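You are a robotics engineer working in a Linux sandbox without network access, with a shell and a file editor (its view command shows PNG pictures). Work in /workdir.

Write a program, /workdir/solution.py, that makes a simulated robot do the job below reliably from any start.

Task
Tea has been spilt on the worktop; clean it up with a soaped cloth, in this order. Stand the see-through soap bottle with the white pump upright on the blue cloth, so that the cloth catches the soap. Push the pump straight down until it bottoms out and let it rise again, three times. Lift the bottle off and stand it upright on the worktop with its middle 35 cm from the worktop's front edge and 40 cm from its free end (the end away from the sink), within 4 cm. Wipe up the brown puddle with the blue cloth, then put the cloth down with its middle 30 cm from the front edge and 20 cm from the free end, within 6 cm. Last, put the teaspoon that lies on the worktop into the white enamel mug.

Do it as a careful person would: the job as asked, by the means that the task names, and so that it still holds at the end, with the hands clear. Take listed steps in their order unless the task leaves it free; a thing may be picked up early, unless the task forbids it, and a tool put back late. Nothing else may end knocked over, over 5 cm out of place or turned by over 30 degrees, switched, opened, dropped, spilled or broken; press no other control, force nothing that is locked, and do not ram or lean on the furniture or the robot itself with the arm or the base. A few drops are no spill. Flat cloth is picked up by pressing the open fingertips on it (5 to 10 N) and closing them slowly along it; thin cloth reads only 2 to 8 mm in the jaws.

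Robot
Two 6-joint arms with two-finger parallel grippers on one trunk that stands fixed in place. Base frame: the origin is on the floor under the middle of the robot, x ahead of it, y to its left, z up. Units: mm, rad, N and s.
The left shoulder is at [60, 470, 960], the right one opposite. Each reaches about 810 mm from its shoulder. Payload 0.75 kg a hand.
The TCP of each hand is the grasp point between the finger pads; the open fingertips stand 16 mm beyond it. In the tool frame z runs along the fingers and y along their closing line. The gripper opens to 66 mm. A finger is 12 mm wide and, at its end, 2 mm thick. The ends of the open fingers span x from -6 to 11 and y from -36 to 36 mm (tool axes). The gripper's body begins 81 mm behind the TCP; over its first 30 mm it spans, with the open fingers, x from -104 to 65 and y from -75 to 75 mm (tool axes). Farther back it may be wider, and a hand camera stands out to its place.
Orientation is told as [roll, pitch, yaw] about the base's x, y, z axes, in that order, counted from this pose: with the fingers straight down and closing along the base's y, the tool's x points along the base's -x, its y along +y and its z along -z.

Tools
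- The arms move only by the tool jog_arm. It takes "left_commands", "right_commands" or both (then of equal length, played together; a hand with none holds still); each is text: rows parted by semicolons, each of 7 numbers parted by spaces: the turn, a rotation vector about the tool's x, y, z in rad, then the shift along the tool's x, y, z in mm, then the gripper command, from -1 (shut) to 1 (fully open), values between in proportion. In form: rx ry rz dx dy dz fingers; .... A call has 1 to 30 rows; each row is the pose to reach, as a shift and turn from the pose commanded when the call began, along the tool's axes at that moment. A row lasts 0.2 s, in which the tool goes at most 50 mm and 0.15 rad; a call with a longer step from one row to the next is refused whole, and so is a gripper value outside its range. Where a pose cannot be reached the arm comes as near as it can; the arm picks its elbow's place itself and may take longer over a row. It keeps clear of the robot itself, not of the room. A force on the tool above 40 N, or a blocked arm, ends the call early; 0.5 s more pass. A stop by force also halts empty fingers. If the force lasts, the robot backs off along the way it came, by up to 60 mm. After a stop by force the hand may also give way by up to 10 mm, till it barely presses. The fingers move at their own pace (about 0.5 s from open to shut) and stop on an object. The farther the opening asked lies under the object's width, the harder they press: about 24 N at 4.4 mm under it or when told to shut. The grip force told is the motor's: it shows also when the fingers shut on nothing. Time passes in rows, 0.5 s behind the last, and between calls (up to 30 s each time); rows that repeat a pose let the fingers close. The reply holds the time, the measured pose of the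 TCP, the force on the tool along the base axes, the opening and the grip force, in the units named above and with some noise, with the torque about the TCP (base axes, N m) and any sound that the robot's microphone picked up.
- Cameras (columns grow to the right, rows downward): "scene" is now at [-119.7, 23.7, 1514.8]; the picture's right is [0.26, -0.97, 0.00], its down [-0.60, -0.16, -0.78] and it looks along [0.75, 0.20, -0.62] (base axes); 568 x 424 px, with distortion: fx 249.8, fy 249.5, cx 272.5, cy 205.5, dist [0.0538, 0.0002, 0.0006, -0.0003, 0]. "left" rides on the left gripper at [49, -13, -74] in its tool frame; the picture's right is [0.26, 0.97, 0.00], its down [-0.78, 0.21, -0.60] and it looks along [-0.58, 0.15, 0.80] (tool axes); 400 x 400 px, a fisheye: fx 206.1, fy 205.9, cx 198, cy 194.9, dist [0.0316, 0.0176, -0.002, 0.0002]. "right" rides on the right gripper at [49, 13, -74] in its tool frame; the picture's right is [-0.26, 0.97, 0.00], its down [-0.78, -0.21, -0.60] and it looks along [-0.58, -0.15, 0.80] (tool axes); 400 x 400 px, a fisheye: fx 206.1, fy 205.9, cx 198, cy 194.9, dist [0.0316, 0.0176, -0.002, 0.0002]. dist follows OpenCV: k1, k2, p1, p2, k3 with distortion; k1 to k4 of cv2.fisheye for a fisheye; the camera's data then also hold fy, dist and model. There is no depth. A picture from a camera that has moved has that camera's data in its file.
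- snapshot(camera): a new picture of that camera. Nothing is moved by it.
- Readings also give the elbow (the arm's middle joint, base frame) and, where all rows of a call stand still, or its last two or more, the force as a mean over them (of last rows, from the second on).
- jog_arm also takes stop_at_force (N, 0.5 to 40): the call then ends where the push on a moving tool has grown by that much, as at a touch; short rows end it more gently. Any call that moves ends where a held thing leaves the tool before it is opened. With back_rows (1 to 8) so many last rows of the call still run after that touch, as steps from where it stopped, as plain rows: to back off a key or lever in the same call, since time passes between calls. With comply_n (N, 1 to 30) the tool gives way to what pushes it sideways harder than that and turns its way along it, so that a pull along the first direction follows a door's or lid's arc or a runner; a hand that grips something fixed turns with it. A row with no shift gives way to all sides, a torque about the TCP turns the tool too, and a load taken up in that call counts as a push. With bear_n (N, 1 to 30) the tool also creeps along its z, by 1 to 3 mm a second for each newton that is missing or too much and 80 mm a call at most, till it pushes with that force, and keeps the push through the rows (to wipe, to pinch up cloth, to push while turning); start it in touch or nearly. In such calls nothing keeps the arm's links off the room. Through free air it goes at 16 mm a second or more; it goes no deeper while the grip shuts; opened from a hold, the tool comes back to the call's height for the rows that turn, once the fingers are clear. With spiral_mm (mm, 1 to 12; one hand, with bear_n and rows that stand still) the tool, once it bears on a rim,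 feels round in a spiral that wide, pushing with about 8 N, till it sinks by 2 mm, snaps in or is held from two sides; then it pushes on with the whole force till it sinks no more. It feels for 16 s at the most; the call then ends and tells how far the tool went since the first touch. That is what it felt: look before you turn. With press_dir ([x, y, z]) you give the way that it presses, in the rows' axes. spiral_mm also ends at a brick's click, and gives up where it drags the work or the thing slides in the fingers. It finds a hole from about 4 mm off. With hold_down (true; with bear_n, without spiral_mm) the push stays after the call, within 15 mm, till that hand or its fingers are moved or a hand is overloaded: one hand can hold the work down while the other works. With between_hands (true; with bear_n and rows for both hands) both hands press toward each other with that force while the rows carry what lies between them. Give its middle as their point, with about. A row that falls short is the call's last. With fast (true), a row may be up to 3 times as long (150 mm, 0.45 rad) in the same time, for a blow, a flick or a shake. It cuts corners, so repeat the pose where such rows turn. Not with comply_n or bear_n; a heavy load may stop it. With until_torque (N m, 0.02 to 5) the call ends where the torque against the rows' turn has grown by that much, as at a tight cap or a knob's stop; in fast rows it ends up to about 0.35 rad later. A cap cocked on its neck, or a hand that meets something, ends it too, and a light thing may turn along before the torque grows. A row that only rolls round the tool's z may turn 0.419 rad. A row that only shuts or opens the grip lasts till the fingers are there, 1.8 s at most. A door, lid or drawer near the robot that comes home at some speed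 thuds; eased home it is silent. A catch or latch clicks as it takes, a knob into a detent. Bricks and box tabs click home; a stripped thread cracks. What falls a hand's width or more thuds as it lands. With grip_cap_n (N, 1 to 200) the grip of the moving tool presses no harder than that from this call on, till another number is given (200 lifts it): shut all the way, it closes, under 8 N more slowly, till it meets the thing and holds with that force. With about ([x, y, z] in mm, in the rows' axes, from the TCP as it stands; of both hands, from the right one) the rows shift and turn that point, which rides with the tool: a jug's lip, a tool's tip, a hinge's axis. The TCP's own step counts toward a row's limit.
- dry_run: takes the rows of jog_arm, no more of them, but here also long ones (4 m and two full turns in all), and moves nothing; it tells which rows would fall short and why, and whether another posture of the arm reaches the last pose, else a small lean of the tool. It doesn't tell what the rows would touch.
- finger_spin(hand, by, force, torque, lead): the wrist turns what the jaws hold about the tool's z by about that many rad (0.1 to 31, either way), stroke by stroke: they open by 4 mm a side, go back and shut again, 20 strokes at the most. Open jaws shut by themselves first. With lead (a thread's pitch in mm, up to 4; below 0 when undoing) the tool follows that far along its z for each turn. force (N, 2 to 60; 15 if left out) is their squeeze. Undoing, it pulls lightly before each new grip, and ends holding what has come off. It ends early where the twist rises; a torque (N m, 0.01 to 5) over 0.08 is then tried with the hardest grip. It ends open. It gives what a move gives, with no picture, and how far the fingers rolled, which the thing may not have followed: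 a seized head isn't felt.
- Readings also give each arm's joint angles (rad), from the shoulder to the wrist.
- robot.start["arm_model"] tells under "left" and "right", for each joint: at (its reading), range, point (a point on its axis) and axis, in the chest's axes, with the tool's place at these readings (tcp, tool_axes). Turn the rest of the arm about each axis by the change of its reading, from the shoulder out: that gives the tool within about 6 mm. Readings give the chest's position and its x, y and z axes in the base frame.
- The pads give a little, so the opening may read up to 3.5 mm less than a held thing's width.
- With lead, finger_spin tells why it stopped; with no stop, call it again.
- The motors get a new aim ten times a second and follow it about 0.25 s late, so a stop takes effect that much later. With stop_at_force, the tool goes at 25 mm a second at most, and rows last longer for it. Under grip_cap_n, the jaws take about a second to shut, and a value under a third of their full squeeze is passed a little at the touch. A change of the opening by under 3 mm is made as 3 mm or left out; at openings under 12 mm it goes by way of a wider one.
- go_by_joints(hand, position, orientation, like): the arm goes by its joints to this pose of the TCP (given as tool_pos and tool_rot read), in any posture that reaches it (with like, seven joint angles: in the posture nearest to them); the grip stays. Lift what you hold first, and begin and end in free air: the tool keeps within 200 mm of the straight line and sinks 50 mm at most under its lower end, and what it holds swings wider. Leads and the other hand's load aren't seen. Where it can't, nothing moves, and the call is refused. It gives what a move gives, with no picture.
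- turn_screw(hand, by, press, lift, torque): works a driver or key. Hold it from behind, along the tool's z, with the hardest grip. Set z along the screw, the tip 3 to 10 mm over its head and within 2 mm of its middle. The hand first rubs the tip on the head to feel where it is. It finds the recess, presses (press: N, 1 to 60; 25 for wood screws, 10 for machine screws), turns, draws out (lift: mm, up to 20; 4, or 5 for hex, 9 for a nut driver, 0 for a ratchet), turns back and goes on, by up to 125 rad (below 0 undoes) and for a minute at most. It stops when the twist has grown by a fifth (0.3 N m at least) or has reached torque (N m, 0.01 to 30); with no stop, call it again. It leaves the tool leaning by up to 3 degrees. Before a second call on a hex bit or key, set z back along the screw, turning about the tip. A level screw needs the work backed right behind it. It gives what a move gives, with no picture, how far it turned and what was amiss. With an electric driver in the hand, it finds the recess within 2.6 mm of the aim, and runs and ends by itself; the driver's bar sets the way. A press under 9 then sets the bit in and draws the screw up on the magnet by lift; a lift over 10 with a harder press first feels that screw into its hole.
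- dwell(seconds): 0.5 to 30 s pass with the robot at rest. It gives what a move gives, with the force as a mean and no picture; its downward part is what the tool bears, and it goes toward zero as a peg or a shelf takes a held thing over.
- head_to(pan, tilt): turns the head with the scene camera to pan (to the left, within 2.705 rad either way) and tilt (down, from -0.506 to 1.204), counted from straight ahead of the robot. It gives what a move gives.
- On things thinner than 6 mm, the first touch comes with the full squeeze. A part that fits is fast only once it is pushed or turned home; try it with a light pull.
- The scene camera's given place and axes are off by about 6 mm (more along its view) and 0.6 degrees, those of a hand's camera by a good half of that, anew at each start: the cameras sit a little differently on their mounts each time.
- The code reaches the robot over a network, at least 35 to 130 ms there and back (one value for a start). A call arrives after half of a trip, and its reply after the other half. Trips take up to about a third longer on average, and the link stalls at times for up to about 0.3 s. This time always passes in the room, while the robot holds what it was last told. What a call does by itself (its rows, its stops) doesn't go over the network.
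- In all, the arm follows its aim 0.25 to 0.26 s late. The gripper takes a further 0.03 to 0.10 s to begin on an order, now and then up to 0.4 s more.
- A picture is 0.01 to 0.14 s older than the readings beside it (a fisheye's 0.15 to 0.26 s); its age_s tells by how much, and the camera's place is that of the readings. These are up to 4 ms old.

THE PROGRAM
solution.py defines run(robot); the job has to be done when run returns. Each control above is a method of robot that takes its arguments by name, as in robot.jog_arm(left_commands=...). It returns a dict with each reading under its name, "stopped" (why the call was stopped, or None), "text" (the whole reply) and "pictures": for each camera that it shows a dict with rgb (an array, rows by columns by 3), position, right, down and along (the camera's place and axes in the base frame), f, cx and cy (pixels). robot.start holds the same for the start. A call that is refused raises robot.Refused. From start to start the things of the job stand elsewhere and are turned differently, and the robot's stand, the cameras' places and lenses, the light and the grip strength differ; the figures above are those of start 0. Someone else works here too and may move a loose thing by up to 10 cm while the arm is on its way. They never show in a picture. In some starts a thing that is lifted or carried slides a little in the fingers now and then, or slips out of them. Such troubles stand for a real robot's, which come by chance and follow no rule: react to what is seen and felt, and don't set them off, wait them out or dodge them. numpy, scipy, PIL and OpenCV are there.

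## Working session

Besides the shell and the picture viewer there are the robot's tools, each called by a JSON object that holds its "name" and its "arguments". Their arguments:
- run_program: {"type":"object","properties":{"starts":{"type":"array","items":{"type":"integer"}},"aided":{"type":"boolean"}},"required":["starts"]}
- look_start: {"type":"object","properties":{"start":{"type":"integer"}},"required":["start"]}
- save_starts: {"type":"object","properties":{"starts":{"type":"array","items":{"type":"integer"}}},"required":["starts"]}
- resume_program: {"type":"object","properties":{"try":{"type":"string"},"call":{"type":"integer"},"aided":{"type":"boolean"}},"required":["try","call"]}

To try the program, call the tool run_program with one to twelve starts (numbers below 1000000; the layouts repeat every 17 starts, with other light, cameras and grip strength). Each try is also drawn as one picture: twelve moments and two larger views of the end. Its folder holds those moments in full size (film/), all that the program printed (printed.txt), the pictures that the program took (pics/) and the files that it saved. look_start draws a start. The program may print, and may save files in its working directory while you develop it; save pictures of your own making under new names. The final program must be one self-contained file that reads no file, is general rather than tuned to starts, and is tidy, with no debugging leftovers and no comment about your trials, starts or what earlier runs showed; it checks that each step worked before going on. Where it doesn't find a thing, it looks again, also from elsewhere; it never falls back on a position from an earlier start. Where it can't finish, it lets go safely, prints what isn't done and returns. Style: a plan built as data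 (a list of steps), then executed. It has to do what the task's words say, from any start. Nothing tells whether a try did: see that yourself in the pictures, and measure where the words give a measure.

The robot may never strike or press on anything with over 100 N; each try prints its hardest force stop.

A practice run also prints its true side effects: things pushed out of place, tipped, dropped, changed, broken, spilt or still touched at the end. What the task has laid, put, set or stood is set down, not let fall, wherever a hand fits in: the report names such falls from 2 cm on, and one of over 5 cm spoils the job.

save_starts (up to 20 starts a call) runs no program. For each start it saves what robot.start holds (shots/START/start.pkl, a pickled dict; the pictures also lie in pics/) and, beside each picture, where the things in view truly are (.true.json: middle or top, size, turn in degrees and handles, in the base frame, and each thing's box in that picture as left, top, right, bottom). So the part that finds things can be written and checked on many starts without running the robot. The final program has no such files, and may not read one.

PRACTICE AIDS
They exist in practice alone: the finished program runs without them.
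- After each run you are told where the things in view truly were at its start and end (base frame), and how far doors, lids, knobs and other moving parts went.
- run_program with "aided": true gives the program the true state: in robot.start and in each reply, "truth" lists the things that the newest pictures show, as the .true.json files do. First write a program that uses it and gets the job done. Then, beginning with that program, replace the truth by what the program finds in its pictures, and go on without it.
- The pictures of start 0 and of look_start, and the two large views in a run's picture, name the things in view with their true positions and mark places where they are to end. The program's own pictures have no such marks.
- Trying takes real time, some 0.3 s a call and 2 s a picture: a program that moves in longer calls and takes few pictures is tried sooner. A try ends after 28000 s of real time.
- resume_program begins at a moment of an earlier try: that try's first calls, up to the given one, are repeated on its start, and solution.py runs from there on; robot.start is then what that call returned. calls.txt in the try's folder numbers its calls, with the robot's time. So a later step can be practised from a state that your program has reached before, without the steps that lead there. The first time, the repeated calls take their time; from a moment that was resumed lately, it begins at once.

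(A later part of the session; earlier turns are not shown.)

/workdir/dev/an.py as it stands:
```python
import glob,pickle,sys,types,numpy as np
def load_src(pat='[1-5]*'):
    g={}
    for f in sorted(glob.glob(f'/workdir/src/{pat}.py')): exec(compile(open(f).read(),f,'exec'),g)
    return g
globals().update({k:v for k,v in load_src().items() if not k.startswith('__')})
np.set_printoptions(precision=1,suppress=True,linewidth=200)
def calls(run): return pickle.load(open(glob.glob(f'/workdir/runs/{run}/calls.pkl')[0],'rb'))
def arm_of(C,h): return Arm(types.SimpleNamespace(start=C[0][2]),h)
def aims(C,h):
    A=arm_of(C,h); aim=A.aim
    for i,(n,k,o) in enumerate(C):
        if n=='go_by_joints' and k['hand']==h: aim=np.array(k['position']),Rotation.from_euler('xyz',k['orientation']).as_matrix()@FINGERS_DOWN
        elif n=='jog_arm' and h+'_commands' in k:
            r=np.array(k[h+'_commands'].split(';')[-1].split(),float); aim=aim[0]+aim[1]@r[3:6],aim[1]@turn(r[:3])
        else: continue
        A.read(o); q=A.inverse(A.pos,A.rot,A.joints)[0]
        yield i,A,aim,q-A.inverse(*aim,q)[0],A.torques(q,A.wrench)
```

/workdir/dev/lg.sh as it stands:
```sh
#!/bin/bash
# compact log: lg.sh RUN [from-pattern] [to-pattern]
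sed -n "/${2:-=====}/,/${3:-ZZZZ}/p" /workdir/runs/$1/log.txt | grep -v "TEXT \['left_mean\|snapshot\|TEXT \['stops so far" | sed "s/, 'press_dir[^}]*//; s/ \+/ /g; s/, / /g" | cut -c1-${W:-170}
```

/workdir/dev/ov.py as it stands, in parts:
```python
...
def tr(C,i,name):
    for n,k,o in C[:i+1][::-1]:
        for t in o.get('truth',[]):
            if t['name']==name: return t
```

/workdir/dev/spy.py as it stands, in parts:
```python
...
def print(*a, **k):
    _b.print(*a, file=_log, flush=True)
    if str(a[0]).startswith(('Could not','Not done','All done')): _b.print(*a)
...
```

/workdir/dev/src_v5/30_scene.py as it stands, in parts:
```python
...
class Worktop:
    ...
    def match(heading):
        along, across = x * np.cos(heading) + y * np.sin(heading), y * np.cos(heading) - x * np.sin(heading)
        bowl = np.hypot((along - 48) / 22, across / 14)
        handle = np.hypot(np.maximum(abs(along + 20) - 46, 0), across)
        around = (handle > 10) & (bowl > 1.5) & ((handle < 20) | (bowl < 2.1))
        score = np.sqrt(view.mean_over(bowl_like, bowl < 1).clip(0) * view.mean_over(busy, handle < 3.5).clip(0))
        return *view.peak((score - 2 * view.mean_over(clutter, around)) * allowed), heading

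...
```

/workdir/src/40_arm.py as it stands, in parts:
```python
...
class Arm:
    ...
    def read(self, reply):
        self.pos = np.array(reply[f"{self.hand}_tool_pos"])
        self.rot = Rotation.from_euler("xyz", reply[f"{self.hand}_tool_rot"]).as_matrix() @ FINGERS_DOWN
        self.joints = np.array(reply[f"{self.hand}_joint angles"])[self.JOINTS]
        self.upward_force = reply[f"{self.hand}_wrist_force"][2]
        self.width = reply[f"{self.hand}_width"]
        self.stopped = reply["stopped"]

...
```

```bash
cd /workdir/dev; for s in 219 218 44 59 32 31; do echo == $s; grep -h STAT ../runs/026_start$s/log.txt | sed 's/\.\([0-9]\)[0-9]*/.\1/g'; done; W=130 ./lg.sh 026_start218 "STAT 0" "STAT 2" | grep -v miss | head -80
```

```text
== 219
STAT 0 w 23.1 gap 1.0 moved 4 tilt 5 pump -0.0 stops 0 calls 36 [473.0, 187.0, 995.0]
STAT 1 w 23.4 gap 2.0 moved 8 tilt 3 pump -0.0 stops 0 calls 31 [611.0, 60.0, 992.0]
STAT 2 w 23.7 gap 1.0 moved 2 tilt 0 pump -0.0 stops 0 calls 23 [622.0, 27.0, 991.0]
STAT 3 w 24.0 gap 0.0 moved 1 tilt 0 pump 0.8 stops 1 calls 19 [633.0, 33.0, 991.0]
== 218
STAT 0 w 7.9 gap 2.0 moved 17 tilt 4 pump -0.0 stops 0 calls 29 [536.0, 323.0, 995.0]
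STAT 1 w None gap 0.0 moved 0 tilt 0 pump -0.0 stops 0 calls 6 [536.0, 323.0, 995.0]
STAT 2 w 26.0 gap 2.0 moved 12 tilt 2 pump -0.0 stops 0 calls 30 [693.0, 126.0, 991.0]
STAT 3 w 26.9 gap 1.0 moved 1 tilt 0 pump 0.4 stops 1 calls 18 [697.0, 130.0, 991.0]
== 44
STAT 0 w 22.6 gap 0.0 moved 1 tilt 0 pump -0.0 stops 0 calls 26 [476.0, 252.0, 995.0]
STAT 1 w 23.0 gap 2.0 moved 2 tilt 3 pump -0.0 stops 0 calls 27 [603.0, 98.0, 992.0]
STAT 2 w 23.6 gap 1.0 moved 1 tilt 0 pump -0.0 stops 0 calls 23 [626.0, 74.0, 991.0]
STAT 3 w 24.0 gap 3.0 moved 8 tilt 0 pump -0.0 stops 1 calls 35 [628.0, 65.0, 991.0]
== 59
STAT 0 w 17.4 gap 1.0 moved 5 tilt 1 pump -0.0 stops 0 calls 29 [471.0, 188.0, 995.0]
STAT 1 w 22.6 gap 3.0 moved 13 tilt 4 pump -0.0 stops 0 calls 33 [591.0, 30.0, 991.0]
STAT 2 w 23.5 gap 2.0 moved 9 tilt 2 pump -0.0 stops 0 calls 27 [645.0, 32.0, 991.0]
STAT 3 w 24.8 gap 2.0 moved 5 tilt 0 pump 0.1 stops 1 calls 23 [639.0, 28.0, 991.0]
== 32
STAT 0 w 23.1 gap 0.0 moved 3 tilt 0 pump -0.0 stops 0 calls 28 [473.0, 189.0, 995.0]
STAT 1 w 23.4 gap 2.0 moved 12 tilt 1 pump -0.0 stops 0 calls 31 [603.0, 38.0, 991.0]
STAT 2 w 24.1 gap 1.0 moved 14 tilt 1 pump -0.0 stops 0 calls 24 [637.0, 6.0, 991.0]
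STAT 3 w 24.1 gap 0.0 moved 2 tilt 0 pump 0.4 stops 3 calls 22 [647.0, 13.0, 991.0]
== 31
STAT 0 w 19.6 gap 0.0 moved 13 tilt 2 pump -0.0 stops 0 calls 29 [524.0, 286.0, 995.0]
STAT 1 w 20.9 gap 3.0 moved 3 tilt 3 pump -0.0 stops 0 calls 26 [647.0, 146.0, 992.0]
STAT 2 w 24.2 gap 0.0 moved 3 tilt 2 pump -0.0 stops 0 calls 23 [670.0, 126.0, 991.0]
STAT 3 w 23.8 gap 0.0 moved 3 tilt 0 pump -0.0 stops 1 calls 25 [681.0, 137.0, 991.0]
STAT 0 w 7.9 gap 2.0 moved 17 tilt 4 pump -0.0 stops 0 calls 29 [536.0 323.0 995.0]
bottle score 0.41 [ 518.7 325.86 1114. ]
 #48 t84.0 L jog30 [400.3 435.7 1102.3] F [10.6 3.9 1.6] w 65.9 
bottle fit [ 590.28 306.42 1046.97] [ 2. 2. 238.] 0.25
Could not the bottle is not where it was expected
 #50 t86.5 L jog6 [334.7 493.4 1097.4] F [9.2 7.4 -0.2] w 65.9 
 #51 t92.8 L jog28 [301.0 469.8 1164.3] F [-9.2 1.0 -10.9] w 65.9 
STAT 1 w None gap 0.0 moved 0 tilt 0 pump -0.0 stops 0 calls 6 [536.0 323.0 995.0]
bottle score 0.4 [ 518.7 325.86 1114. ]
 #54 t99.8 L jog30 [402.8 433.3 1096.5] F [10.9 7.8 0.5] w 65.9 
bottle fit [ 539.88 341.11 1096.58] [ -2. -3. 240.] 0.35
 in hand [ 32.06 -23.52 159.71]
 #56 t102.5 L jog7 [479.7 394.8 1106.5] F [-11.8 0.4 -0.5] w 65.9 
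bottle fit [ 540.08 339.1 1089.4 ] [ -5. -6. 234.] 0.37
 in hand [-8.73 0.48 83.71]
 #58 t104.9 L jog5 [514.9 363.1 1089.3] F [-12.6 0.4 1.4] w 65.9 
bottle fit [ 537.12 341.04 1085.77] [ -5. -6. 232.] 0.36
 in hand [-4.34 1.43 31.44]
 #60 t107.3 L jog5 [534.0 341.5 1083.4] F [-12.3 3.0 -0.1] w 65.9 
bottle fit [ 536.42 341.18 1083.86] [ -6. -6. 232.] 0.32
 in hand [-2.39 -1.39 1.96]
scene error [17.72 15.31 0. ]
 #62 t109.4 L jog3 [534.7 341.2 1084.1] F [-9.9 -1.0 1.7] w 30.5 
 #63 t110.8 L jog3 [535.1 341.2 1083.6] F [-9.0 -0.8 1.8] w 44.5 
 #64 t112.4 L jog5 [535.2 340.9 1102.4] F [1.9 -1.8 -7.9] w 44.5 
 #65 t113.8 L jog3 [535.1 340.6 1102.9] F [1.5 0.5 -3.9] w 26.1 
 #66 t115.4 L jog5 [535.1 340.2 1137.7] F [3.8 0.1 -15.3] w 26.1 
bottle fit [ 536.42 336.72 1119.3 ] [ -2. -3. -130.] 0.33
 grip [-21.05 1.51 4.91] clear 35 w 26.1
 #68 t121.2 L jog9 [582.1 278.6 1143.8] F [-15.4 4.1 -6.5] w 26.0 
bottle fit [ 584.72 272.85 1124.11] [ -3. -5. -123.] 0.34
 grip [-22.19 2.24 7.39] clear 40 w 26.0
 #70 t127.0 L jog9 [625.4 211.5 1137.8] F [-17.8 5.5 -6.9] w 26.0 
bottle fit [ 625.83 208.03 1119.14] [ -2. -3. -130.] 0.36
 grip [-21.39 2.07 4.23] clear 35 w 26.0
 #72 t131.6 L jog4 [631.5 213.1 1134.8] F [-1.1 0.3 2.5] w 26.1 
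bottle fit [ 633.03 208.53 1116.11] [ -5. -6. -128.] 0.39
 grip [-21.75 2.02 4.09] clear 32 w 26.1
 #74 t137.4 L jog9 [677.1 143.3 1142.3] F [-20.4 10.1 -7.2] w 26.1 
bottle fit [ 678.55 138.59 1123.76] [ -4. -4. -130.] 0.38
 grip [-21.63 2.07 4.08] clear 40 w 26.1
 #76 t142.8 L jog5 [683.0 139.8 1115.0] F [-3.2 1.4 1.3] w 26.0 
bottle fit [ 684.14 135.7 1096.43] [ -4. -4. -128.] 0.37
 grip [-21.62 1.82 3.57] clear 13 w 26.0
 #78 t147.5 L jog3 [683.0 139.8 1112.3] F [0.7 -0.4 3.0] w 26.0 
 #79 t148.5 L jog2 [682.5 139.6 1109.5] F [2.0 -1.0 1.7] w 26.0 
 #80 t149.5 L jog2 [682.0 140.0 1104.4] F [0.6 -0.2 1.4] w 26.0 
 #81 t150.5 L jog2 [682.4 140.1 1102.8] F [0.4 -0.1 2.1] w 26.0 
 #82 t151.5 L jog2 [682.7 139.8 1099.9] F [0.7 -1.3 3.1] w 26.0 
 #83 t152.4 L jog2 [682.1 139.8 1097.7] F [4.2 -1.8 2.5] w 26.0 
 #84 t153.4 L jog2 [681.9 140.0 1097.6] F [3.3 -1.5 4.7] w 26.0 
 #85 t154.8 L jog3 [681.7 139.6 1096.6] F [2.4 -0.7 2.8] w 48.2 
bottle fit [ 690.38 144.71 1079.35] [ -0. -2. -114.] 0.35
 grip [-20.15 -10.03 2.07] clear -5 w 48.2
 way [-20.15 -10.03 2.07] -20.3
 #87 t159.7 L jog4 [693.4 147.8 1092.1] F [-18.5 7.0 1.3] w 48.0 
bottle fit [ 694.84 146.71 1078.44] [ -1. -1. -112.] 0.4
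 way [-16.68 -0.56 1.52] -16.7
 #89 t162.0 L jog5 [692.5 144.1 1073.4] F [1.5 -0.4 6.4] w 48.0 
bottle fit [ 694.41 147.67 1078.06] [ -1. -1. -115.] 0.39
 way [ 1.77 -3.76 -1.11] 1.7
 #91 t164.2 L jog3 [691.8 143.4 1072.5] F [-2.9 0.5 2.9] w 66.0 
 #92 t166.1 L jog6 [628.9 208.5 1070.5] F [18.7 -6.5 -5.0] w 66.0 
 #93 t172.7 L jog30 [300.3 469.0 1158.5] F [2.4 -1.0 -7.2] w 66.0 
 #94 t173.7 L jog2 [299.3 470.1 1159.1] F [5.1 -1.0 -3.1] w 66.0 
STAT 2 w 26.0 gap 2.0 moved 12 tilt 2 pump -0.0 stops 0 calls 30 [693.0 126.0 991.0]
```

```bash
cd /workdir/dev; ./mk.sh; cat ../src/10_geometry.py ../src/20_outline.py
```

```text
"""Soap a cloth, wipe up spilt tea with it and put a teaspoon into a mug."""
import contextlib
import itertools
from collections import namedtuple

import cv2
import numpy as np
from scipy import ndimage
from scipy.spatial.transform import Rotation

UP = np.array([0.0, 0.0, 1.0])
FINGERS_DOWN = np.diag([-1.0, 1.0, -1.0])

# Sizes in mm.
WORKTOP_Z, WORKTOP_DEPTH, SINK_FROM_FRONT, SINK_FROM_END = 910.0, 600.0, 75.0, 765.0
BOTTLE_RADIUS, COLLAR_Z, PUMP_TOP_Z, NOZZLE_REACH, PUMP_TRAVEL = 36.0, 160.0, 204.0, 65.0, 13.0
MUG_HEIGHT, MUG_RADIUS = 80.0, 41.5
SPOON_LENGTH = 140.0
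OPEN = 66.0

# Places in the tool frame: the middle of the pads, the fingertips, and the hand's bulky parts.
PAD = np.array([3.0, 0.0, 0.0])
TIP = np.array([5.0, 0.0, 16.0])
BULK = np.array([[x, side * y, z] for side in (-1, 1) for x, y, z in (
    (0, 55, -45), (20, 75, -81), (-20, 75, -81), (65, 25, -72), (65, 25, -111), (-60, 25, -81), (-60, 0, -81),
    (-104, 25, -81), (-104, 0, -81), (-104, 25, -125), (40, 40, -190), (-40, 40, -190))], float)


class Trouble(Exception):
    """An action did not go as planned."""


class Slipped(Trouble):
    """What was held has left the fingers."""


def insist(robot, action):
    """Try an action till it runs to its end, three times at most."""
    for _ in range(3):
        with contextlib.suppress(Trouble, robot.Refused):
            return action()


# ---------------------------------------------------------------- geometry

def unit(v):
    return np.asarray(v, float) / np.linalg.norm(v)


def turn(vector):
    """Rotation matrix of a rotation vector."""
    return cv2.Rodrigues(np.asarray(vector, float))[0]


def turn_between(a, b):
    """Rotation vector, in base axes, that takes orientation a to b."""
    return Rotation.from_matrix(b @ a.T).as_rotvec()


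def toward(heading):
    return np.array([np.cos(heading), np.sin(heading), 0.0])


def heading_of(v):
    return np.arctan2(v[1], v[0])


def at_height(p, z):
    return np.array([p[0], p[1], z], float)


def apart(a, b):
    """Distance between two places, seen from above."""
    return float(np.hypot(a[0] - b[0], a[1] - b[1]))


def middle_of(polygon):
    moments = cv2.moments(polygon)
    return np.array([moments["m10"] / moments["m00"], moments["m01"] / moments["m00"], WORKTOP_Z])


def depth_in(polygon, place):
    """How far a place lies inside a polygon, seen from above."""
    return cv2.pointPolygonTest(polygon, (float(place[0]), float(place[1])), True)


def hand_axes(heading, lean, roll=0.0):
    """Fingers leaning from straight down toward a heading, rolled about their own axis."""
    return turn(heading * UP) @ turn([0, -lean, 0]) @ FINGERS_DOWN @ turn(roll * UP)


class Picture:
    """A picture with its camera's lens and place."""

    def __init__(self, data, shift=0.0):
        self.rgb = np.ascontiguousarray(data["rgb"])
        self.eye = np.asarray(data["position"], float) + shift
        self.axes = np.array([data["right"], data["down"], data["along"]], float).T
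        self.focal = np.array([data["f"], data.get("fy", data["f"])])
        self.centre = np.array([data["cx"], data["cy"]])
        self.dist = np.asarray(data.get("dist", np.zeros(5)), float)
        self.fisheye = data.get("model") == "fisheye"

    def pixels(self, points):
        x, y, z = np.moveaxis((np.asarray(points, float) - self.eye) @ self.axes, -1, 0)
        d = self.dist
        if self.fisheye:
            r = np.hypot(x, y) + 1e-9
            angle = np.minimum(np.arctan2(r, z), 1.6)
            s = angle * angle
            k = angle * (1 + s * (d[0] + s * (d[1] + s * (d[2] + s * d[3])))) / r
            u, v = x * k, y * k
        else:
            x, y = x / np.maximum(z, 1), y / np.maximum(z, 1)
            s = x * x + y * y
            k = 1 + s * (d[0] + s * (d[1] + s * d[4]))
            u = x * k + 2 * d[2] * x * y + d[3] * (s + 2 * x * x)
            v = y * k + 2 * d[3] * x * y + d[2] * (s + 2 * y * y)
        return np.stack([u, v], -1) * self.focal + self.centre

    def sample(self, image, points, outside=0.0):
        """Values of an image of this camera at a two-dimensional array of points."""
        uv = self.pixels(points).astype(np.float32)
        return cv2.remap(image, uv[..., 0], uv[..., 1], cv2.INTER_LINEAR, borderValue=(outside,) * 4)

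    def log_colour(self, blur):
        return np.log(cv2.GaussianBlur(self.rgb.astype(np.float32), (0, 0), blur) + 20)


# ---------------------------------------------------------------- fitting outlines to pictures
# An outline is a list of pieces: (points, tangents, outward directions, shade), where shade is
# +1 if the inside is lighter than the outside, -1 if it is darker and 0 if it may be either.

def straight(a, b, outward, shade, count):
    a, b = np.asarray(a, float), np.asarray(b, float)
    points = np.linspace(a, b, count + 2)[1:-1]
    return points, np.tile(unit(b - a), (count, 1)), np.tile(unit(outward), (count, 1)), np.full(count, shade)


def arc(radius, z, first, last, shade, count):
    outward = np.array([toward(a) for a in np.linspace(first, last, count + 2)[1:-1]])
    return radius * outward + z * UP, np.cross(UP, outward), outward, np.full(count, shade)


def tube(a, b, radius, eye, shade, count):
    """The two sides of a cylinder from a to b, as seen from the eye."""
    a, b = np.asarray(a, float), np.asarray(b, float)
    side = unit(np.cross(b - a, eye - a))
    front = unit(np.cross(side, b - a))
    sine = radius / max((eye - a) @ front, 1.5 * radius)
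    normals = [sine * front + s * np.sqrt(1 - sine ** 2) * side for s in (-1, 1)]
    return [straight(a + radius * n, b + radius * n, n, shade, count) for n in normals]


def bottle_outline(eye):
    """The soap bottle about the middle of its collar, with the nozzle along x."""
    a = heading_of(eye)
    return [*tube(-145 * UP, -50 * UP, 35.5, eye, -1, 16), arc(34, -157, a - 1.2, a + 1.2, -1, 12),
            *tube(-8 * UP, 7 * UP, 16, eye, 0, 4), arc(16, -8, a - 1.3, a + 1.3, 1, 10),
            arc(16, 6.5, a + 1.4, a + 2.5, 1, 4), arc(16, 6.5, a - 2.5, a - 1.4, 1, 4),
            arc(15.5, 6.5, a - 1.3, a + 1.3, 1, 8), *tube(7 * UP, 24 * UP, 4.3, eye, 0, 4),
            *tube(30 * UP, 43 * UP, 14.3, eye, 0, 4), arc(14.3, 29.5, a - 1.3, a + 1.3, 0, 10),
            arc(13.3, 44, a + 1.9, a + 4.4, 1, 10),
            *tube([16, 0, 36.4], [58, 0, 34.1], 3.5, eye, 1, 8), *tube([61, 0, 32], [65, 0, 24], 3.2, eye, 0, 3)]


def finger_outline(width):
    """The ends of both fingers in the tool frame."""
    pieces = []
    for s in (-1, 1):
        y = s * width / 2
        pieces += [straight([8, y + 1.5 * s, 16], [13.5, y + 15 * s, -14], [1, 0, 1], -1, 10),
                   straight([8, y, 16], [-2, y, 16], [0, -s, 1], -1, 8),
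                   straight([-2, y, 16], [-7, y, -14], [-1, -s, 0], -1, 10)]
    return pieces


def pose_axes(poses):
    """Rotations of poses given as rows of (x, y, z, tilt about x, tilt about y, heading)."""
    tilts = Rotation.from_rotvec(poses[..., 3:6] * [1, 1, 0])
    return (tilts * Rotation.from_rotvec(poses[..., 5:6] * UP)).as_matrix()


def placed(poses, points):
    return np.einsum("...ij,mj->...mi", pose_axes(poses), points) + poses[..., None, :3]


def edge_score(picture, outline, pose, blur):
    """A function that tells how well the outline lies on edges, for poses near the given one."""
    pieces = outline(pose_axes(pose).T @ (picture.eye - pose[:3]))
    points, tangents, outward, shade = (np.concatenate(part) for part in zip(*pieces))
    here, ahead, out = (picture.pixels(placed(pose, points + d)) for d in (0, 0.5 * tangents, 0.5 * outward))
    normal = (ahead - here)[:, ::-1] * [1, -1]
    normal *= (np.sign(np.sum(normal * (out - here), 1)) / (np.linalg.norm(normal, axis=1) + 1e-9))[:, None]
    image = picture.log_colour(blur)
    slopes = [cv2.Scharr(image, -1, dx, 1 - dx) * (blur / 12.8) for dx in (1, 0)]

    def score(poses):
        world = placed(poses, points)
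        gx, gy = (picture.sample(slope, world) for slope in slopes)
        across = gx * normal[:, :1] + gy * normal[:, 1:]
        along = gy * normal[:, :1] - gx * normal[:, 1:]
        strength = np.sqrt(np.mean(across ** 2, -1)) * np.where(shade * across.mean(-1) > 0, 0.3, 1)
        strength = np.maximum(strength - np.sqrt(np.mean(along ** 2, -1)), 0)
        return np.mean(strength / (strength + 0.2), -1)
    return score


def fit_outline(picture, outline, pose, spread):
    """The pose near the given one at which the outline fits best, and how well it fits (0 to 1)."""
    random = np.random.default_rng(0)
    pose, spread = np.asarray(pose, float), np.asarray(spread, float)
    cover = np.diag(spread ** 2)
    floor = np.diag(np.minimum(spread, [1, 1, 1, 0.008, 0.008, 0.03]) ** 2)
    for blur, count, rounds in ((2.5, 3000, 3), (1.5, 1000, 4), (0.8, 600, 8)):
        score = edge_score(picture, outline, pose, blur)
        cover = cover + floor
        for _ in range(rounds):
            poses = random.multivariate_normal(pose, cover, count)
            best = poses[np.argsort(-score(poses))[:count // 40]]
            pose, cover = best[:len(best) // 2].mean(0), 0.25 * cover + 0.75 * np.cov(best.T)
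    return pose, float(score(pose[None])[0])
```

```bash
cd /workdir/dev; cat ../src/30_scene.py
```

```text
# ---------------------------------------------------------------- finding things

class TopView:
    """A level square at height z, redrawn from a picture as seen from straight above."""

    def __init__(self, picture, z, middle, half=440, step=2.0):
        self.step = step
        x, y = self.offsets(half)
        self.points = np.dstack([middle[0] + x, middle[1] + y, np.full_like(x, z)])
        self.rgb = picture.sample(picture.rgb.astype(np.float32), self.points)
        self.grey = self.rgb.mean(-1)

    def offsets(self, half):
        ticks = np.arange(-round(half / self.step), round(half / self.step) + 1) * self.step
        return np.meshgrid(ticks, ticks, indexing="ij")

    def patches(self, mask, least):
        """The connected parts of a mask that cover at least so many square mm, largest first."""
        labels, _ = ndimage.label(mask)
        areas = np.bincount(labels.ravel())[1:] * self.step ** 2
        return [labels == k + 1 for k in np.argsort(-areas) if areas[k] >= least]

    def grown(self, mask, by):
        return cv2.distanceTransform(np.uint8(~mask), cv2.DIST_L2, 3) * self.step <= by

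    def beside(self, image, offset):
        """For each place, the image's value at an offset from it."""
        shift = np.float32([[1, 0, -offset[1] / self.step], [0, 1, -offset[0] / self.step]])
        return cv2.warpAffine(image, shift, image.shape[::-1], borderMode=cv2.BORDER_REPLICATE)

    def mean_over(self, image, shape):
        """For each place, the mean of the image over a shape laid there."""
        return cv2.filter2D(np.float32(image), -1, np.float32(shape / shape.sum()))

    def paint_over(self, mask):
        """Give the places of a mask the shade of the nearest place outside it."""
        self.grey = self.grey[tuple(ndimage.distance_transform_edt(mask, return_distances=False, return_indices=True))]

    def ground(self):
        return np.float32(cv2.medianBlur(np.uint8(self.grey), 2 * round(25 / self.step) + 1))

    def busy(self):
        """How far each place stands out from its surroundings, from 0 to 1."""
        ground = self.ground()
        return np.clip(abs(self.grey - ground) / (ground + 10) / 0.2 - 0.25, 0, 1)

    def usual_colour(self, worktop):
        bare = worktop.holds(self.points) & (self.grey > 45) & ~is_blue(self.rgb)
        if not bare.any():
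            raise Trouble("the worktop is not in view")
        return np.median(self.rgb[bare], 0)

    def odd(self, worktop):
        """Where the colour is plainly not the worktop's."""
        colours = np.log((cv2.GaussianBlur(self.rgb, (0, 0), 2 / self.step) + 10) / (self.usual_colour(worktop) + 10))
        return (np.ptp(colours, axis=-1) > 0.2) | (colours.mean(-1) < -0.6)

    def peak(self, score):
        k = np.unravel_index(np.argmax(score), score.shape)
        return self.points[k], float(score[k])


def is_blue(rgb):
    red, green, blue = np.moveaxis(np.float32(rgb), -1, 0)
    return (blue > 1.45 * red + 8) & (blue > 1.25 * green + 5)


def edges_along(strip, contrast):
    """How plainly, from 0 to 1, each place of an image lies on an edge that runs along its columns."""
    lengthwise, crosswise = np.abs(np.gradient(strip))
    edges = np.maximum(crosswise - 2 * lengthwise, 0)
    return edges / (edges + contrast)


class Worktop:
    """The worktop's front corner at the free end, and the edges that meet there."""

    def __init__(self, picture):
        view = TopView(picture, WORKTOP_Z, (600, 0), 700)
        patches = view.patches(is_blue(view.rgb), 4000)
        if not patches:
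            raise Trouble("the worktop with the cloth is not in view")
        cloth = view.points[patches[0]].mean(0)
        colour = np.median(view.rgb[view.grown(patches[0], 40) & ~view.grown(patches[0], 10)], 0)
        image = np.float32(picture.rgb / colour)
        image[ndimage.binary_dilation(is_blue(picture.rgb), iterations=3) | (image.max(-1) == 0)] = np.nan

        def edge(start, along, length, outward):
            """Contrast and distance of the strongest straight edge that lies outward from a line."""
            far, side = np.meshgrid(np.arange(0, 500, 2.0), np.arange(0, length, 6.0), indexing="ij")
            colours = picture.sample(image, start + far[..., None] * outward + side[..., None] * along, np.nan)
            steps = np.nan_to_num(colours[:-2] - colours[2:]).clip(-0.3, 0.3).mean(1)
            light = np.nan_to_num(colours[:-2], nan=1.0).mean((1, 2)) > 0.55
            contrast = np.linalg.norm(steps, axis=1) * np.minimum.accumulate(light)
            return contrast.max(), 2.0 * np.argmax(contrast) + 2

        front_contrast, front, angle = max(
            (*edge(cloth + 100 * toward(a + np.pi / 2), toward(a - np.pi / 2), 600, -toward(a)), a)
            for a in np.arange(-0.2, 0.2, 0.005))
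        self.back, self.along = toward(angle), toward(angle - np.pi / 2)
        end_contrast, end = edge(cloth - (front - 10) * self.back, self.back, 330, -self.along)
        print('edge', front_contrast), print('edge', end_contrast)  #D
        if min(front_contrast, end_contrast) < 0.05:
            raise Trouble("the worktop's edges are not clear")
        self.corner = cloth - front * self.back - end * self.along
        self.middle = self.place(WORKTOP_DEPTH / 2, SINK_FROM_END / 2)

    def place(self, from_front, from_end):
        return self.corner + from_front * self.back + from_end * self.along

    def measure(self, points):
        return (points - self.corner) @ self.back, (points - self.corner) @ self.along

    def is_sink(self, points):
        from_front, from_end = self.measure(points)
        return (from_front > SINK_FROM_FRONT) & (from_end > SINK_FROM_END)

    def holds(self, points, margin=0.0):
        """Whether points lie over the worktop, at least margin from its edges."""
        from_front, from_end = self.measure(points)
        inside = (from_front > margin) & (from_front < WORKTOP_DEPTH - margin) & (from_end > margin)
        return inside & ~self.is_sink(points)


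def find_cloth(picture, worktop):
    """The polygon round the blue cloth."""
    view = TopView(picture, WORKTOP_Z + 5, worktop.middle)
    patches = view.patches(is_blue(view.rgb) & worktop.holds(view.points, -40), 4000)
    if not patches:
        raise Trouble("the cloth is not in view")
    return cv2.convexHull(np.float32(view.points[patches[0]][:, :2]))


def find_tea(picture, worktop, least):
    """The places on the worktop that are covered by brown patches of at least so many square mm."""
    view = TopView(picture, WORKTOP_Z, worktop.middle)
    red, green, blue = np.moveaxis(cv2.GaussianBlur(view.rgb, (0, 0), 1.5) / view.usual_colour(worktop) + 0.05, -1, 0)
    brown = (red > 1.22 * blue) & (red > 1.03 * green) & (red > 0.45) & worktop.holds(view.points, 10)
    sponge = view.grown(ndimage.binary_opening((green > 1.2 * red) & (green > 1.15 * blue), iterations=3), 50)
    patches = [patch for patch in view.patches(brown, least) if not (patch & sponge).any()]
    return view.points[np.any(patches, 0)] if patches else np.empty((0, 3))


def find_puddle(picture, worktop):
    tea = find_tea(picture, worktop, 500)
    if not len(tea):
        raise Trouble("the puddle is not in view")
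    return tea


def find_bottle(picture, worktop):
    """The pose of the standing bottle's collar, by its white head and collar over a dark body."""
    def level(z):
        return TopView(picture, WORKTOP_Z + z, worktop.middle)

    view = level(PUMP_TOP_Z)
    radius = np.hypot(*view.offsets(30))
    light = level(0).usual_colour(worktop).mean()
    white = view.rgb.min(-1) / light
    head = view.mean_over(white, radius < 11) - view.mean_over(white, (radius > 20) & (radius < 30))
    collar = view.mean_over(level(COLLAR_Z + 4).grey / light, radius < 14)
    body = np.mean([view.mean_over(level(z).grey < 0.6 * light, radius < 28) for z in (10, 40, 70, 100)], 0)
    top, score = view.peak(head.clip(0) * collar.clip(0, 1) ** 2 * body * worktop.holds(view.points, 20))
    print('bottle score', round(score, 2), top)  #D
    if score < 0.11:
        raise Trouble("the bottle is not in view")
    headings = np.arange(0, 2 * np.pi, 0.05)
    rays = np.array([[top - 8 * UP + r * toward(a) for r in range(20, 60, 3)] for a in headings])
    nozzle = headings[np.argmax(picture.sample(np.float32(picture.rgb.min(-1)), rays).mean(1))]
    return np.r_[at_height(top, WORKTOP_Z + COLLAR_Z), 0, 0, nozzle]


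def rings(view):
    """For each place, how much it looks like the middle of the mug's thin, dark blue rim."""
    _, green, blue = np.moveaxis(np.log(cv2.GaussianBlur(view.rgb, (0, 0), 1 / view.step) + 20), -1, 0)
    tint = cv2.GaussianBlur(blue - green, (0, 0), 2 / view.step)
    score = 0
    for outward in map(toward, np.arange(40) * np.pi / 20):
        inside, on, outside = (view.beside(green, (MUG_RADIUS + d) * outward) for d in (-5.5, 0, 5.5))
        before, after = (view.beside(green, MUG_RADIUS * outward + d * np.cross(UP, outward)) for d in (-4, 4))
        darker = np.maximum(inside - on, 0) + np.clip(outside - on, 0, np.maximum(inside - on, 0))
        inside, on, outside = (view.beside(tint, (MUG_RADIUS + d) * outward) for d in (-10, 0, 10))
        score += np.tanh(np.maximum(darker - abs(before - after), 0) / 0.15) / 60
        score += np.tanh(np.maximum(on - np.maximum(inside, outside), 0) / 0.03) / 60
    return score


def find_mug(picture, worktop):
    """The middle of the mug's rim: a ring round a plain, light inside."""
    view = TopView(picture, WORKTOP_Z + MUG_HEIGHT, worktop.middle)
    radius = np.hypot(*view.offsets(32))
    clutter = view.mean_over(np.maximum(view.busy(), view.odd(worktop)), radius < 32)
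    rim, score = view.peak((rings(view) - 0.6 * clutter) * worktop.holds(view.points, 20))
    print('mug score', round(score, 2), rim)  #D
    if score < 0.38:
        raise Trouble("the mug is not in view")
    return rim


def see_mug(picture, near):
    """The middle of the rim in a picture from close by, where its size tells how far off it is."""
    views = (TopView(picture, near[2] + higher, near, 180, 1.0) for higher in range(-20, 41, 4))
    rim, score = max((view.peak(rings(view)) for view in views), key=lambda found: found[1])
    print('rim score', round(score, 2), rim)  #D
    if score < 0.6:
        raise Trouble("the mug is not where it was expected")
    return rim


def shows_handle(picture, rim):
    """Whether a straight edge runs from the middle of the mug out over its rim."""
    image = picture.log_colour(0.7).mean(-1)
    along, across = (grid[..., None] for grid in np.mgrid[0:60:0.75, -24:24:0.75])

    def plainness(heading):
        strip = picture.sample(image, rim + along * toward(heading) + across * toward(heading + np.pi / 2))
        return ndimage.maximum_filter1d(edges_along(strip, 0.02), 3).mean(0).max()

    print('MUG line', round(max(map(plainness, np.arange(0, 2 * np.pi, 0.04))), 2))  #D
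    return max(map(plainness, np.arange(0, 2 * np.pi, 0.04))) > 0.5


def fit_spoon(view, worktop, shown, clutter, headings, allowed=True):
    """The middle and the heading, from handle to bowl, at which a spoon's shape stands out best from clutter."""
    sink, shown = worktop.is_sink(view.points), shown & (worktop.measure(view.points)[0] > 6)
    busy = view.busy() * shown * (worktop.holds(view.points, 6) | sink)
    bowl_like = busy * np.where(view.grey > view.ground(), 0.6, 1) * ~sink
    clutter = np.maximum(clutter, view.odd(worktop)) * shown * ~sink
    x, y = view.offsets(100)

    def match(heading):
        along, across = x * np.cos(heading) + y * np.sin(heading), y * np.cos(heading) - x * np.sin(heading)
        bowl = np.hypot((along - 48) / 22, across / 14)
        handle = np.hypot(np.maximum(abs(along + 20) - 46, 0), across)
        around = (handle > 10) & (bowl > 1.5) & ((handle < 20) | (bowl < 2.1))
        score = np.sqrt(view.mean_over(bowl_like, bowl < 1).clip(0) * view.mean_over(busy, handle < 3.5).clip(0))
        return *view.peak((score - 2 * view.mean_over(clutter, around)) * allowed), heading

    rough = max(map(match, headings), key=lambda found: found[1])[2]
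    middle, score, heading = max(map(match, rough + np.arange(-3, 4) * 0.02), key=lambda found: found[1])
    print('spoon score', round(score, 2), middle, round(np.degrees(heading)))  #D
    if score < 0.42:
        raise Trouble("the spoon is not in view")
    return middle, heading


def find_spoon(picture, worktop):
    view = TopView(picture, WORKTOP_Z + 7, worktop.place(300, 500), 520)
    return fit_spoon(view, worktop, True, view.busy(), np.arange(0, 2 * np.pi, 0.1))


def see_spoon(picture, worktop, middle, heading, doubt):
    """The spoon in a picture from close by, if it is within doubt mm of where it was thought to be."""
    view = TopView(picture, WORKTOP_Z + 7, middle, 180, 1.0)
    dark = view.grey < 0.5 * view.usual_colour(worktop).mean()
    hidden = view.grown(~view.grown(~dark, 14), 19) | (worktop.measure(view.points)[0] < 6)
    view.paint_over(hidden)         # the fingers, and what lies beyond the edge
    clutter = view.busy() ** 3      # the hand's soft shadow counts for little
    near = np.linalg.norm(view.points - middle, axis=-1) < doubt
    return fit_spoon(view, worktop, ~hidden, clutter, heading + np.arange(-4, 5) * 0.1, near)
```

{"name": "run_program", "arguments": {"starts": [219,31,32,218], "aided": true}}

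```text
start 219: the program ran to its end; ended at 307 s after 168 calls; force stops 0; side effects: none; picture: runs/027_start219/film.png
truly, at the start (base frame, mm): soap pump bottle middle [450.0, -30.0, 991.0], turned 90.0 degrees; microfibre cloth middle [446.0, 191.0, 913.0], its own corners [[589.0, 65.0, 913.0], [575.0, 324.0, 913.0], [312.0, 313.0, 913.0], [327.0, 54.0, 914.0]], 100% lying open; soap pump middle [441.0, -30.0, 1104.0], slid to -0.0 (shut 0.0, open 13.0); left sink unit worktop top [588.0, 43.0, 910.0], turned -90.0 degrees; teaspoon middle [387.0, -112.0, 917.0], turned -11.0 degrees; enamel mug middle [552.0, -223.0, 950.0], turned -162.0 degrees
truly, at the end (base frame, mm): soap pump bottle middle [623.0, 5.0, 991.0], turned 120.0 degrees; microfibre cloth middle [581.0, 219.0, 923.0], its own corners [[566.0, 80.0, 925.0], [589.0, 320.0, 913.0], [471.0, 301.0, 913.0], [518.0, 124.0, 916.0]], 45% lying open; soap pump middle [615.0, 1.0, 1104.0], slid to -0.0 (shut 0.0, open 13.0); left sink unit worktop top [588.0, 43.0, 910.0], turned -90.0 degrees; teaspoon middle [590.0, -211.0, 971.0], turned -147.0 degrees; enamel mug middle [552.0, -223.0, 950.0], turned -162.0 degrees
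truly, parts that move: soap pump slides from 0 (shut) to 13 (open) mm: -0 at the start, -0 to 13 on the way, -0 at the end; glass cleaner trigger turns from 0 (shut) to 20 (open) degrees: -0 at the start, -0 to -0 on the way, -0 at the end; sink unit cupboard door turns from 0 (shut) to 94 (open) degrees: 0 at the start, 0 to 0 on the way, 0 at the end; tap spout turns from 0 (shut) to 60 (open) degrees: 0 at the start, 0 to 0 on the way, 0 at the end
All done.

start 31: the program ran to its end; ended at 326 s after 169 calls; force stops 0; side effects: none; picture: runs/027_start31/film.png
truly, at the start (base frame, mm): soap pump bottle middle [500.0, 70.0, 991.0], turned 90.0 degrees; microfibre cloth middle [496.0, 291.0, 913.0], its own corners [[639.0, 165.0, 913.0], [625.0, 424.0, 913.0], [362.0, 413.0, 913.0], [377.0, 154.0, 914.0]], 100% lying open; soap pump middle [491.0, 70.0, 1104.0], slid to -0.0 (shut 0.0, open 13.0); left sink unit worktop top [638.0, 143.0, 910.0], turned -90.0 degrees; teaspoon middle [396.0, -146.0, 917.0], turned 136.0 degrees; enamel mug middle [600.0, -119.0, 950.0], turned -98.0 degrees
truly, at the end (base frame, mm): soap pump bottle middle [672.0, 105.0, 991.0], turned 129.0 degrees; microfibre cloth middle [627.0, 309.0, 927.0], its own corners [[658.0, 193.0, 913.0], [636.0, 395.0, 913.0], [554.0, 409.0, 913.0], [545.0, 230.0, 918.0]], 38% lying open; soap pump middle [665.0, 100.0, 1104.0], slid to -0.0 (shut 0.0, open 13.0); left sink unit worktop top [638.0, 143.0, 910.0], turned -90.0 degrees; teaspoon middle [621.0, -106.0, 968.0], turned -177.0 degrees; enamel mug middle [600.0, -119.0, 950.0], turned -98.0 degrees
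truly, parts that move: soap pump slides from 0 (shut) to 13 (open) mm: -0 at the start, -0 to 13 on the way, -0 at the end; glass cleaner trigger turns from 0 (shut) to 20 (open) degrees: -0 at the start, -0 to -0 on the way, -0 at the end; sink unit cupboard door turns from 0 (shut) to 94 (open) degrees: 0 at the start, 0 to 0 on the way, 0 at the end; tap spout turns from 0 (shut) to 60 (open) degrees: 0 at the start, 0 to 0 on the way, 0 at the end
All done.

start 32: the program ran to its end; ended at 302 s after 163 calls; force stops 0; side effects: none; picture: runs/027_start32/film.png
truly, at the start (base frame, mm): soap pump bottle middle [450.0, -30.0, 991.0], turned 90.0 degrees; microfibre cloth middle [446.0, 191.0, 913.0], its own corners [[589.0, 65.0, 913.0], [575.0, 324.0, 913.0], [312.0, 313.0, 913.0], [327.0, 54.0, 914.0]], 100% lying open; soap pump middle [441.0, -30.0, 1104.0], slid to -0.0 (shut 0.0, open 13.0); left sink unit worktop top [588.0, 43.0, 910.0], turned -90.0 degrees; teaspoon middle [387.0, -112.0, 917.0], turned -11.0 degrees; enamel mug middle [552.0, -223.0, 950.0], turned -162.0 degrees
truly, at the end (base frame, mm): soap pump bottle middle [639.0, 13.0, 991.0], turned 122.0 degrees; microfibre cloth middle [605.0, 206.0, 925.0], its own corners [[658.0, 90.0, 913.0], [612.0, 261.0, 912.0], [556.0, 353.0, 918.0], [532.0, 97.0, 915.0]], 42% lying open; soap pump middle [631.0, 8.0, 1104.0], slid to -0.0 (shut 0.0, open 13.0); left sink unit worktop top [588.0, 43.0, 910.0], turned -90.0 degrees; teaspoon middle [585.0, -211.0, 969.0], turned -144.0 degrees; enamel mug middle [552.0, -223.0, 950.0], turned -162.0 degrees
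truly, parts that move: soap pump slides from 0 (shut) to 13 (open) mm: -0 at the start, -0 to 13 on the way, -0 at the end; glass cleaner trigger turns from 0 (shut) to 20 (open) degrees: -0 at the start, -0 to -0 on the way, -0 at the end; sink unit cupboard door turns from 0 (shut) to 94 (open) degrees: 0 at the start, 0 to 0 on the way, 0 at the end; tap spout turns from 0 (shut) to 60 (open) degrees: 0 at the start, 0 to 0 on the way, 0 at the end
All done.

start 218: the program ran to its end; ended at 342 s after 179 calls; force stops 0; side effects: none; picture: runs/027_start218/film.png
truly, at the start (base frame, mm): soap pump bottle middle [500.0, 70.0, 991.0], turned 90.0 degrees; microfibre cloth middle [496.0, 291.0, 913.0], its own corners [[639.0, 165.0, 913.0], [625.0, 424.0, 913.0], [362.0, 413.0, 913.0], [377.0, 154.0, 914.0]], 100% lying open; soap pump middle [491.0, 70.0, 1104.0], slid to -0.0 (shut 0.0, open 13.0); left sink unit worktop top [638.0, 143.0, 910.0], turned -90.0 degrees; teaspoon middle [396.0, -146.0, 917.0], turned 136.0 degrees; enamel mug middle [600.0, -119.0, 950.0], turned -98.0 degrees
truly, at the end (base frame, mm): soap pump bottle middle [688.0, 92.0, 991.0], turned 133.0 degrees; microfibre cloth middle [635.0, 329.0, 923.0], its own corners [[606.0, 185.0, 913.0], [646.0, 386.0, 913.0], [542.0, 419.0, 913.0], [535.0, 278.0, 914.0]], 46% lying open; soap pump middle [681.0, 86.0, 1104.0], slid to -0.0 (shut 0.0, open 13.0); left sink unit worktop top [638.0, 143.0, 910.0], turned -90.0 degrees; teaspoon middle [616.0, -99.0, 966.0], turned -132.0 degrees; enamel mug middle [600.0, -119.0, 950.0], turned -98.0 degrees
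truly, parts that move: soap pump slides from 0 (shut) to 13 (open) mm: -0 at the start, -0 to 13 on the way, -0 at the end; glass cleaner trigger turns from 0 (shut) to 20 (open) degrees: -0 at the start, -0 to -0 on the way, -0 at the end; sink unit cupboard door turns from 0 (shut) to 94 (open) degrees: 0 at the start, 0 to 0 on the way, 0 at the end
Could not put the spoon into the mug: the spoon is not in view
All done.
```

```bash
cd /workdir/dev; cat > t59.py <<'E'
from ov import *
import glob,os,re
num=lambda s:np.array(re.findall(r'-?\d+\.?\d*',s),float)
A=[]
for d in sorted(sum([glob.glob('../runs/%s_*'%r) for r in sys.argv[1:]],[])):
    run=os.path.basename(d)
    C=calls(run); L=open(d+'/log.txt').read()
    W=tr(C,5,'worktop') or tr(C,5,'left sink unit worktop')
    b0=np.array(tr(C,2,'soap pump bottle')['centre'][:2],float); g=b0-[450,20]+[630,70]
    corner=num(re.search(r'corner \[(.*?)\]',L).group(1))[:2]; ce=corner-(g-[350,-400])
    S=L.split('===== stand the bottle at its place')[1].split('=====')[0].split('BOTTLE off')
    S=S[1]
    se=num(re.search(r'scene error \[(.*?)\]',S).group(1))[:2]
    seen=num(re.findall(r'bottle score \S+ \[(.*?)\]',S)[0])[:2]
    lines=S.split('\n'); last=0; held=None; first=None; fits=[]
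    for l in lines:
        m=re.match(r'  #(\d+)',l)
        if m: last=int(m.group(1)); first=first or last
        if l.startswith('bottle fit'): fit=num(l.split(']')[0])[:2]; 
        if l.startswith('scene error'): atgrip=fit-np.array(tr(C,last,'soap pump bottle')['centre'][:2])
        if l.startswith('   grip') and float(l.split()[-1])<35: held=fit,np.array(tr(C,last+1,'soap pump bottle')['centre'][:2]),l
    end=np.array(tr(C,last+1,'soap pump bottle')['centre'][:2]); t0=np.array(tr(C,first,'soap pump bottle')['centre'][:2])
    row=[ce,seen-t0,atgrip,se,held[0]-held[1],end-held[1],end-g]; A.append(row)
    print(run[4:].ljust(9),' '.join('%s(%3d,%3d)'%(n,*v.round()) for n,v in zip('corner scene hand se handend drift END'.split(),row)))
A=np.array(A); print(A.mean(0).round().tolist()); print(A.std(0).round().tolist())
E
python t59.py 019 020 021 027
```

```text
start17   corner(  2, -5) scene( -3,  0) hand( -2, -9) se(  1, -9) handend( -5, -8) drift(  1,  0) END( 11, -2)
start19   corner(-15,  0) scene(-12,  8) hand(  2, -6) se( 13,-14) handend( -2, -6) drift(  2,  0) END(  9, -2)
start20   corner( -6,-19) scene(  2,-13) hand(  5, 11) se(  3, 24) handend(  4, 10) drift(  2, -1) END( -3, -2)
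start22   corner(-19,  5) scene(-17,  6) hand( -8,  5) se(  9, -1) handend(-10,  5) drift(  3,  2) END(  5,  1)
start23   corner(  0,  1) scene(  5,  6) hand( -4,  4) se( -9, -2) handend( -1,  4) drift(  1, -1) END( -3, -4)
start24   corner(-10, -2) scene( -8,  0) hand(  0, -6) se(  8, -6) handend( -2, -4) drift(  0, -2) END( -3, -9)
start26   corner(  8, 12) scene( 21, 18) hand(  3,  6) se(-18,-12) handend(  2,  6) drift(  1, -1) END( -7, -2)
start27   corner( -3, 16) scene( 13, 16) hand(  5, -1) se( -8,-17) handend(  1,  7) drift( -1, -3) END(-12,-10)
start29   corner(  3, -3) scene( 11, -1) hand( -9,-15) se(-21,-14) handend(-11,-13) drift(  1,  1) END( -9, -5)
start30   corner(  3, -4) scene(  7, -2) hand( -2, -9) se( -9, -7) handend( -3, -1) drift(  0, -5) END( -3,-17)
start31   corner(  1,  9) scene( 13, 13) hand(  7, 15) se( -6,  2) handend(  7, 14) drift(  1,  0) END( -8, -2)
start33   corner( -2,  2) scene(  6,  7) hand(  2,  4) se( -4, -3) handend(  2,  6) drift(  1, -1) END( -7, -7)
start18   corner(  8,  6) scene( 20,  9) hand( -3,  3) se(-23, -6) handend( -1,  2) drift(  1,  1) END( -8,  3)
start21   corner( -9, -2) scene( -2,  2) hand(  5,  6) se(  7,  4) handend(  4, 10) drift( -2, -4) END( -9,-13)
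start25   corner(  6,-18) scene(  8,-10) hand(  5,  4) se( -3, 14) handend(  0,  5) drift(  0,  1) END(  5, -7)
start26   corner(  8, 12) scene( 20, 19) hand(  2,  6) se(-18,-13) handend(  2,  6) drift(  1,  0) END( -5,  0)
start28   corner( -7,-13) scene(-10, -5) hand(-10, -7) se(  0, -2) handend( -4,  2) drift( -2, -6) END( -2,-22)
start29   corner(  3, -3) scene( 11, -2) hand( -8,-15) se(-20,-12) handend( -9,-13) drift(  1,  0) END( -9, -5)
start31   corner(  1,  9) scene( 12, 13) hand(  6, 14) se( -5,  2) handend(  8, 23) drift( -3, -5) END(-15,-18)
start32   corner(-12,  1) scene(-15,  4) hand(  8,  7) se( 23,  3) handend(  1,  3) drift(  4, -3) END( 16, -2)
start46   corner(  1, -1) scene(  7,  0) hand( -8,-13) se(-15,-14) handend( -9,-11) drift(  2,  1) END( -2, -1)
start48   corner(-13,-19) scene(-10,-10) hand(  9, 13) se( 18, 23) handend(  4, 21) drift(  3, -3) END( 11,-16)
start34   corner(-11, -7) scene( -5,  0) hand( -3, -9) se(  2, -8) handend( -6, -7) drift(  2, -1) END(  4, -4)
start37   corner( -9,  5) scene(  1,  5) hand(  4, 11) se(  3,  6) handend(  4, 12) drift(  0,  0) END( -8,  2)
start41   corner(  1,  2) scene(  4,  3) hand(  0, -7) se( -4,-10) handend( -3,  5) drift( -1, -7) END( -5,-22)
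start42   corner(-15,  2) scene(-21,  4) hand(  4,  5) se( 25,  0) handend(  0,  5) drift(  1,  1) END( 16,  2)
start44   corner(  5,  4) scene(  8,  4) hand(  3,  0) se( -5, -4) handend(  0,  4) drift(  0,  0) END( -4, -8)
start49   corner( -9, -3) scene(-11, -2) hand( 10,  7) se( 21, 10) handend(  7, 16) drift(  1,-10) END(  7,-18)
start59   corner( -6,  3) scene(  4,  7) hand(  6,  4) se(  2, -3) handend(  3,  4) drift(  0, -1) END( -5, -5)
start65   corner( -8, 11) scene( -2, 14) hand(  2, 17) se(  4,  3) handend(  2, 18) drift(  1, -1) END( -5, -2)
start218  corner(-17, -3) scene(-16,  3) hand(  1, 17) se( 18, 15) handend( -1, 33) drift(  3, -9) END(  8,-28)
start219  corner(  7,  8) scene( 13,  4) hand(  8,  8) se( -5,  4) handend(  8, 19) drift(  1, -6) END( -7,-15)
start31   corner(  1,  9) scene( 12, 13) hand(  7, 14) se( -5,  1) handend(  6, 24) drift(  2, -4) END( -8,-15)
start32   corner(-12,  1) scene(-16,  5) hand(  8,  8) se( 24,  3) handend(  6, 10) drift(  0, -1) END(  9, -7)
[[-4.0, 1.0], [1.0, 4.0], [2.0, 3.0], [0.0, -1.0], [0.0, 6.0], [1.0, -2.0], [-1.0, -8.0]]
[[8.0, 9.0], [12.0, 8.0], [6.0, 9.0], [13.0, 10.0], [5.0, 11.0], [1.0, 3.0], [8.0, 8.0]]
```

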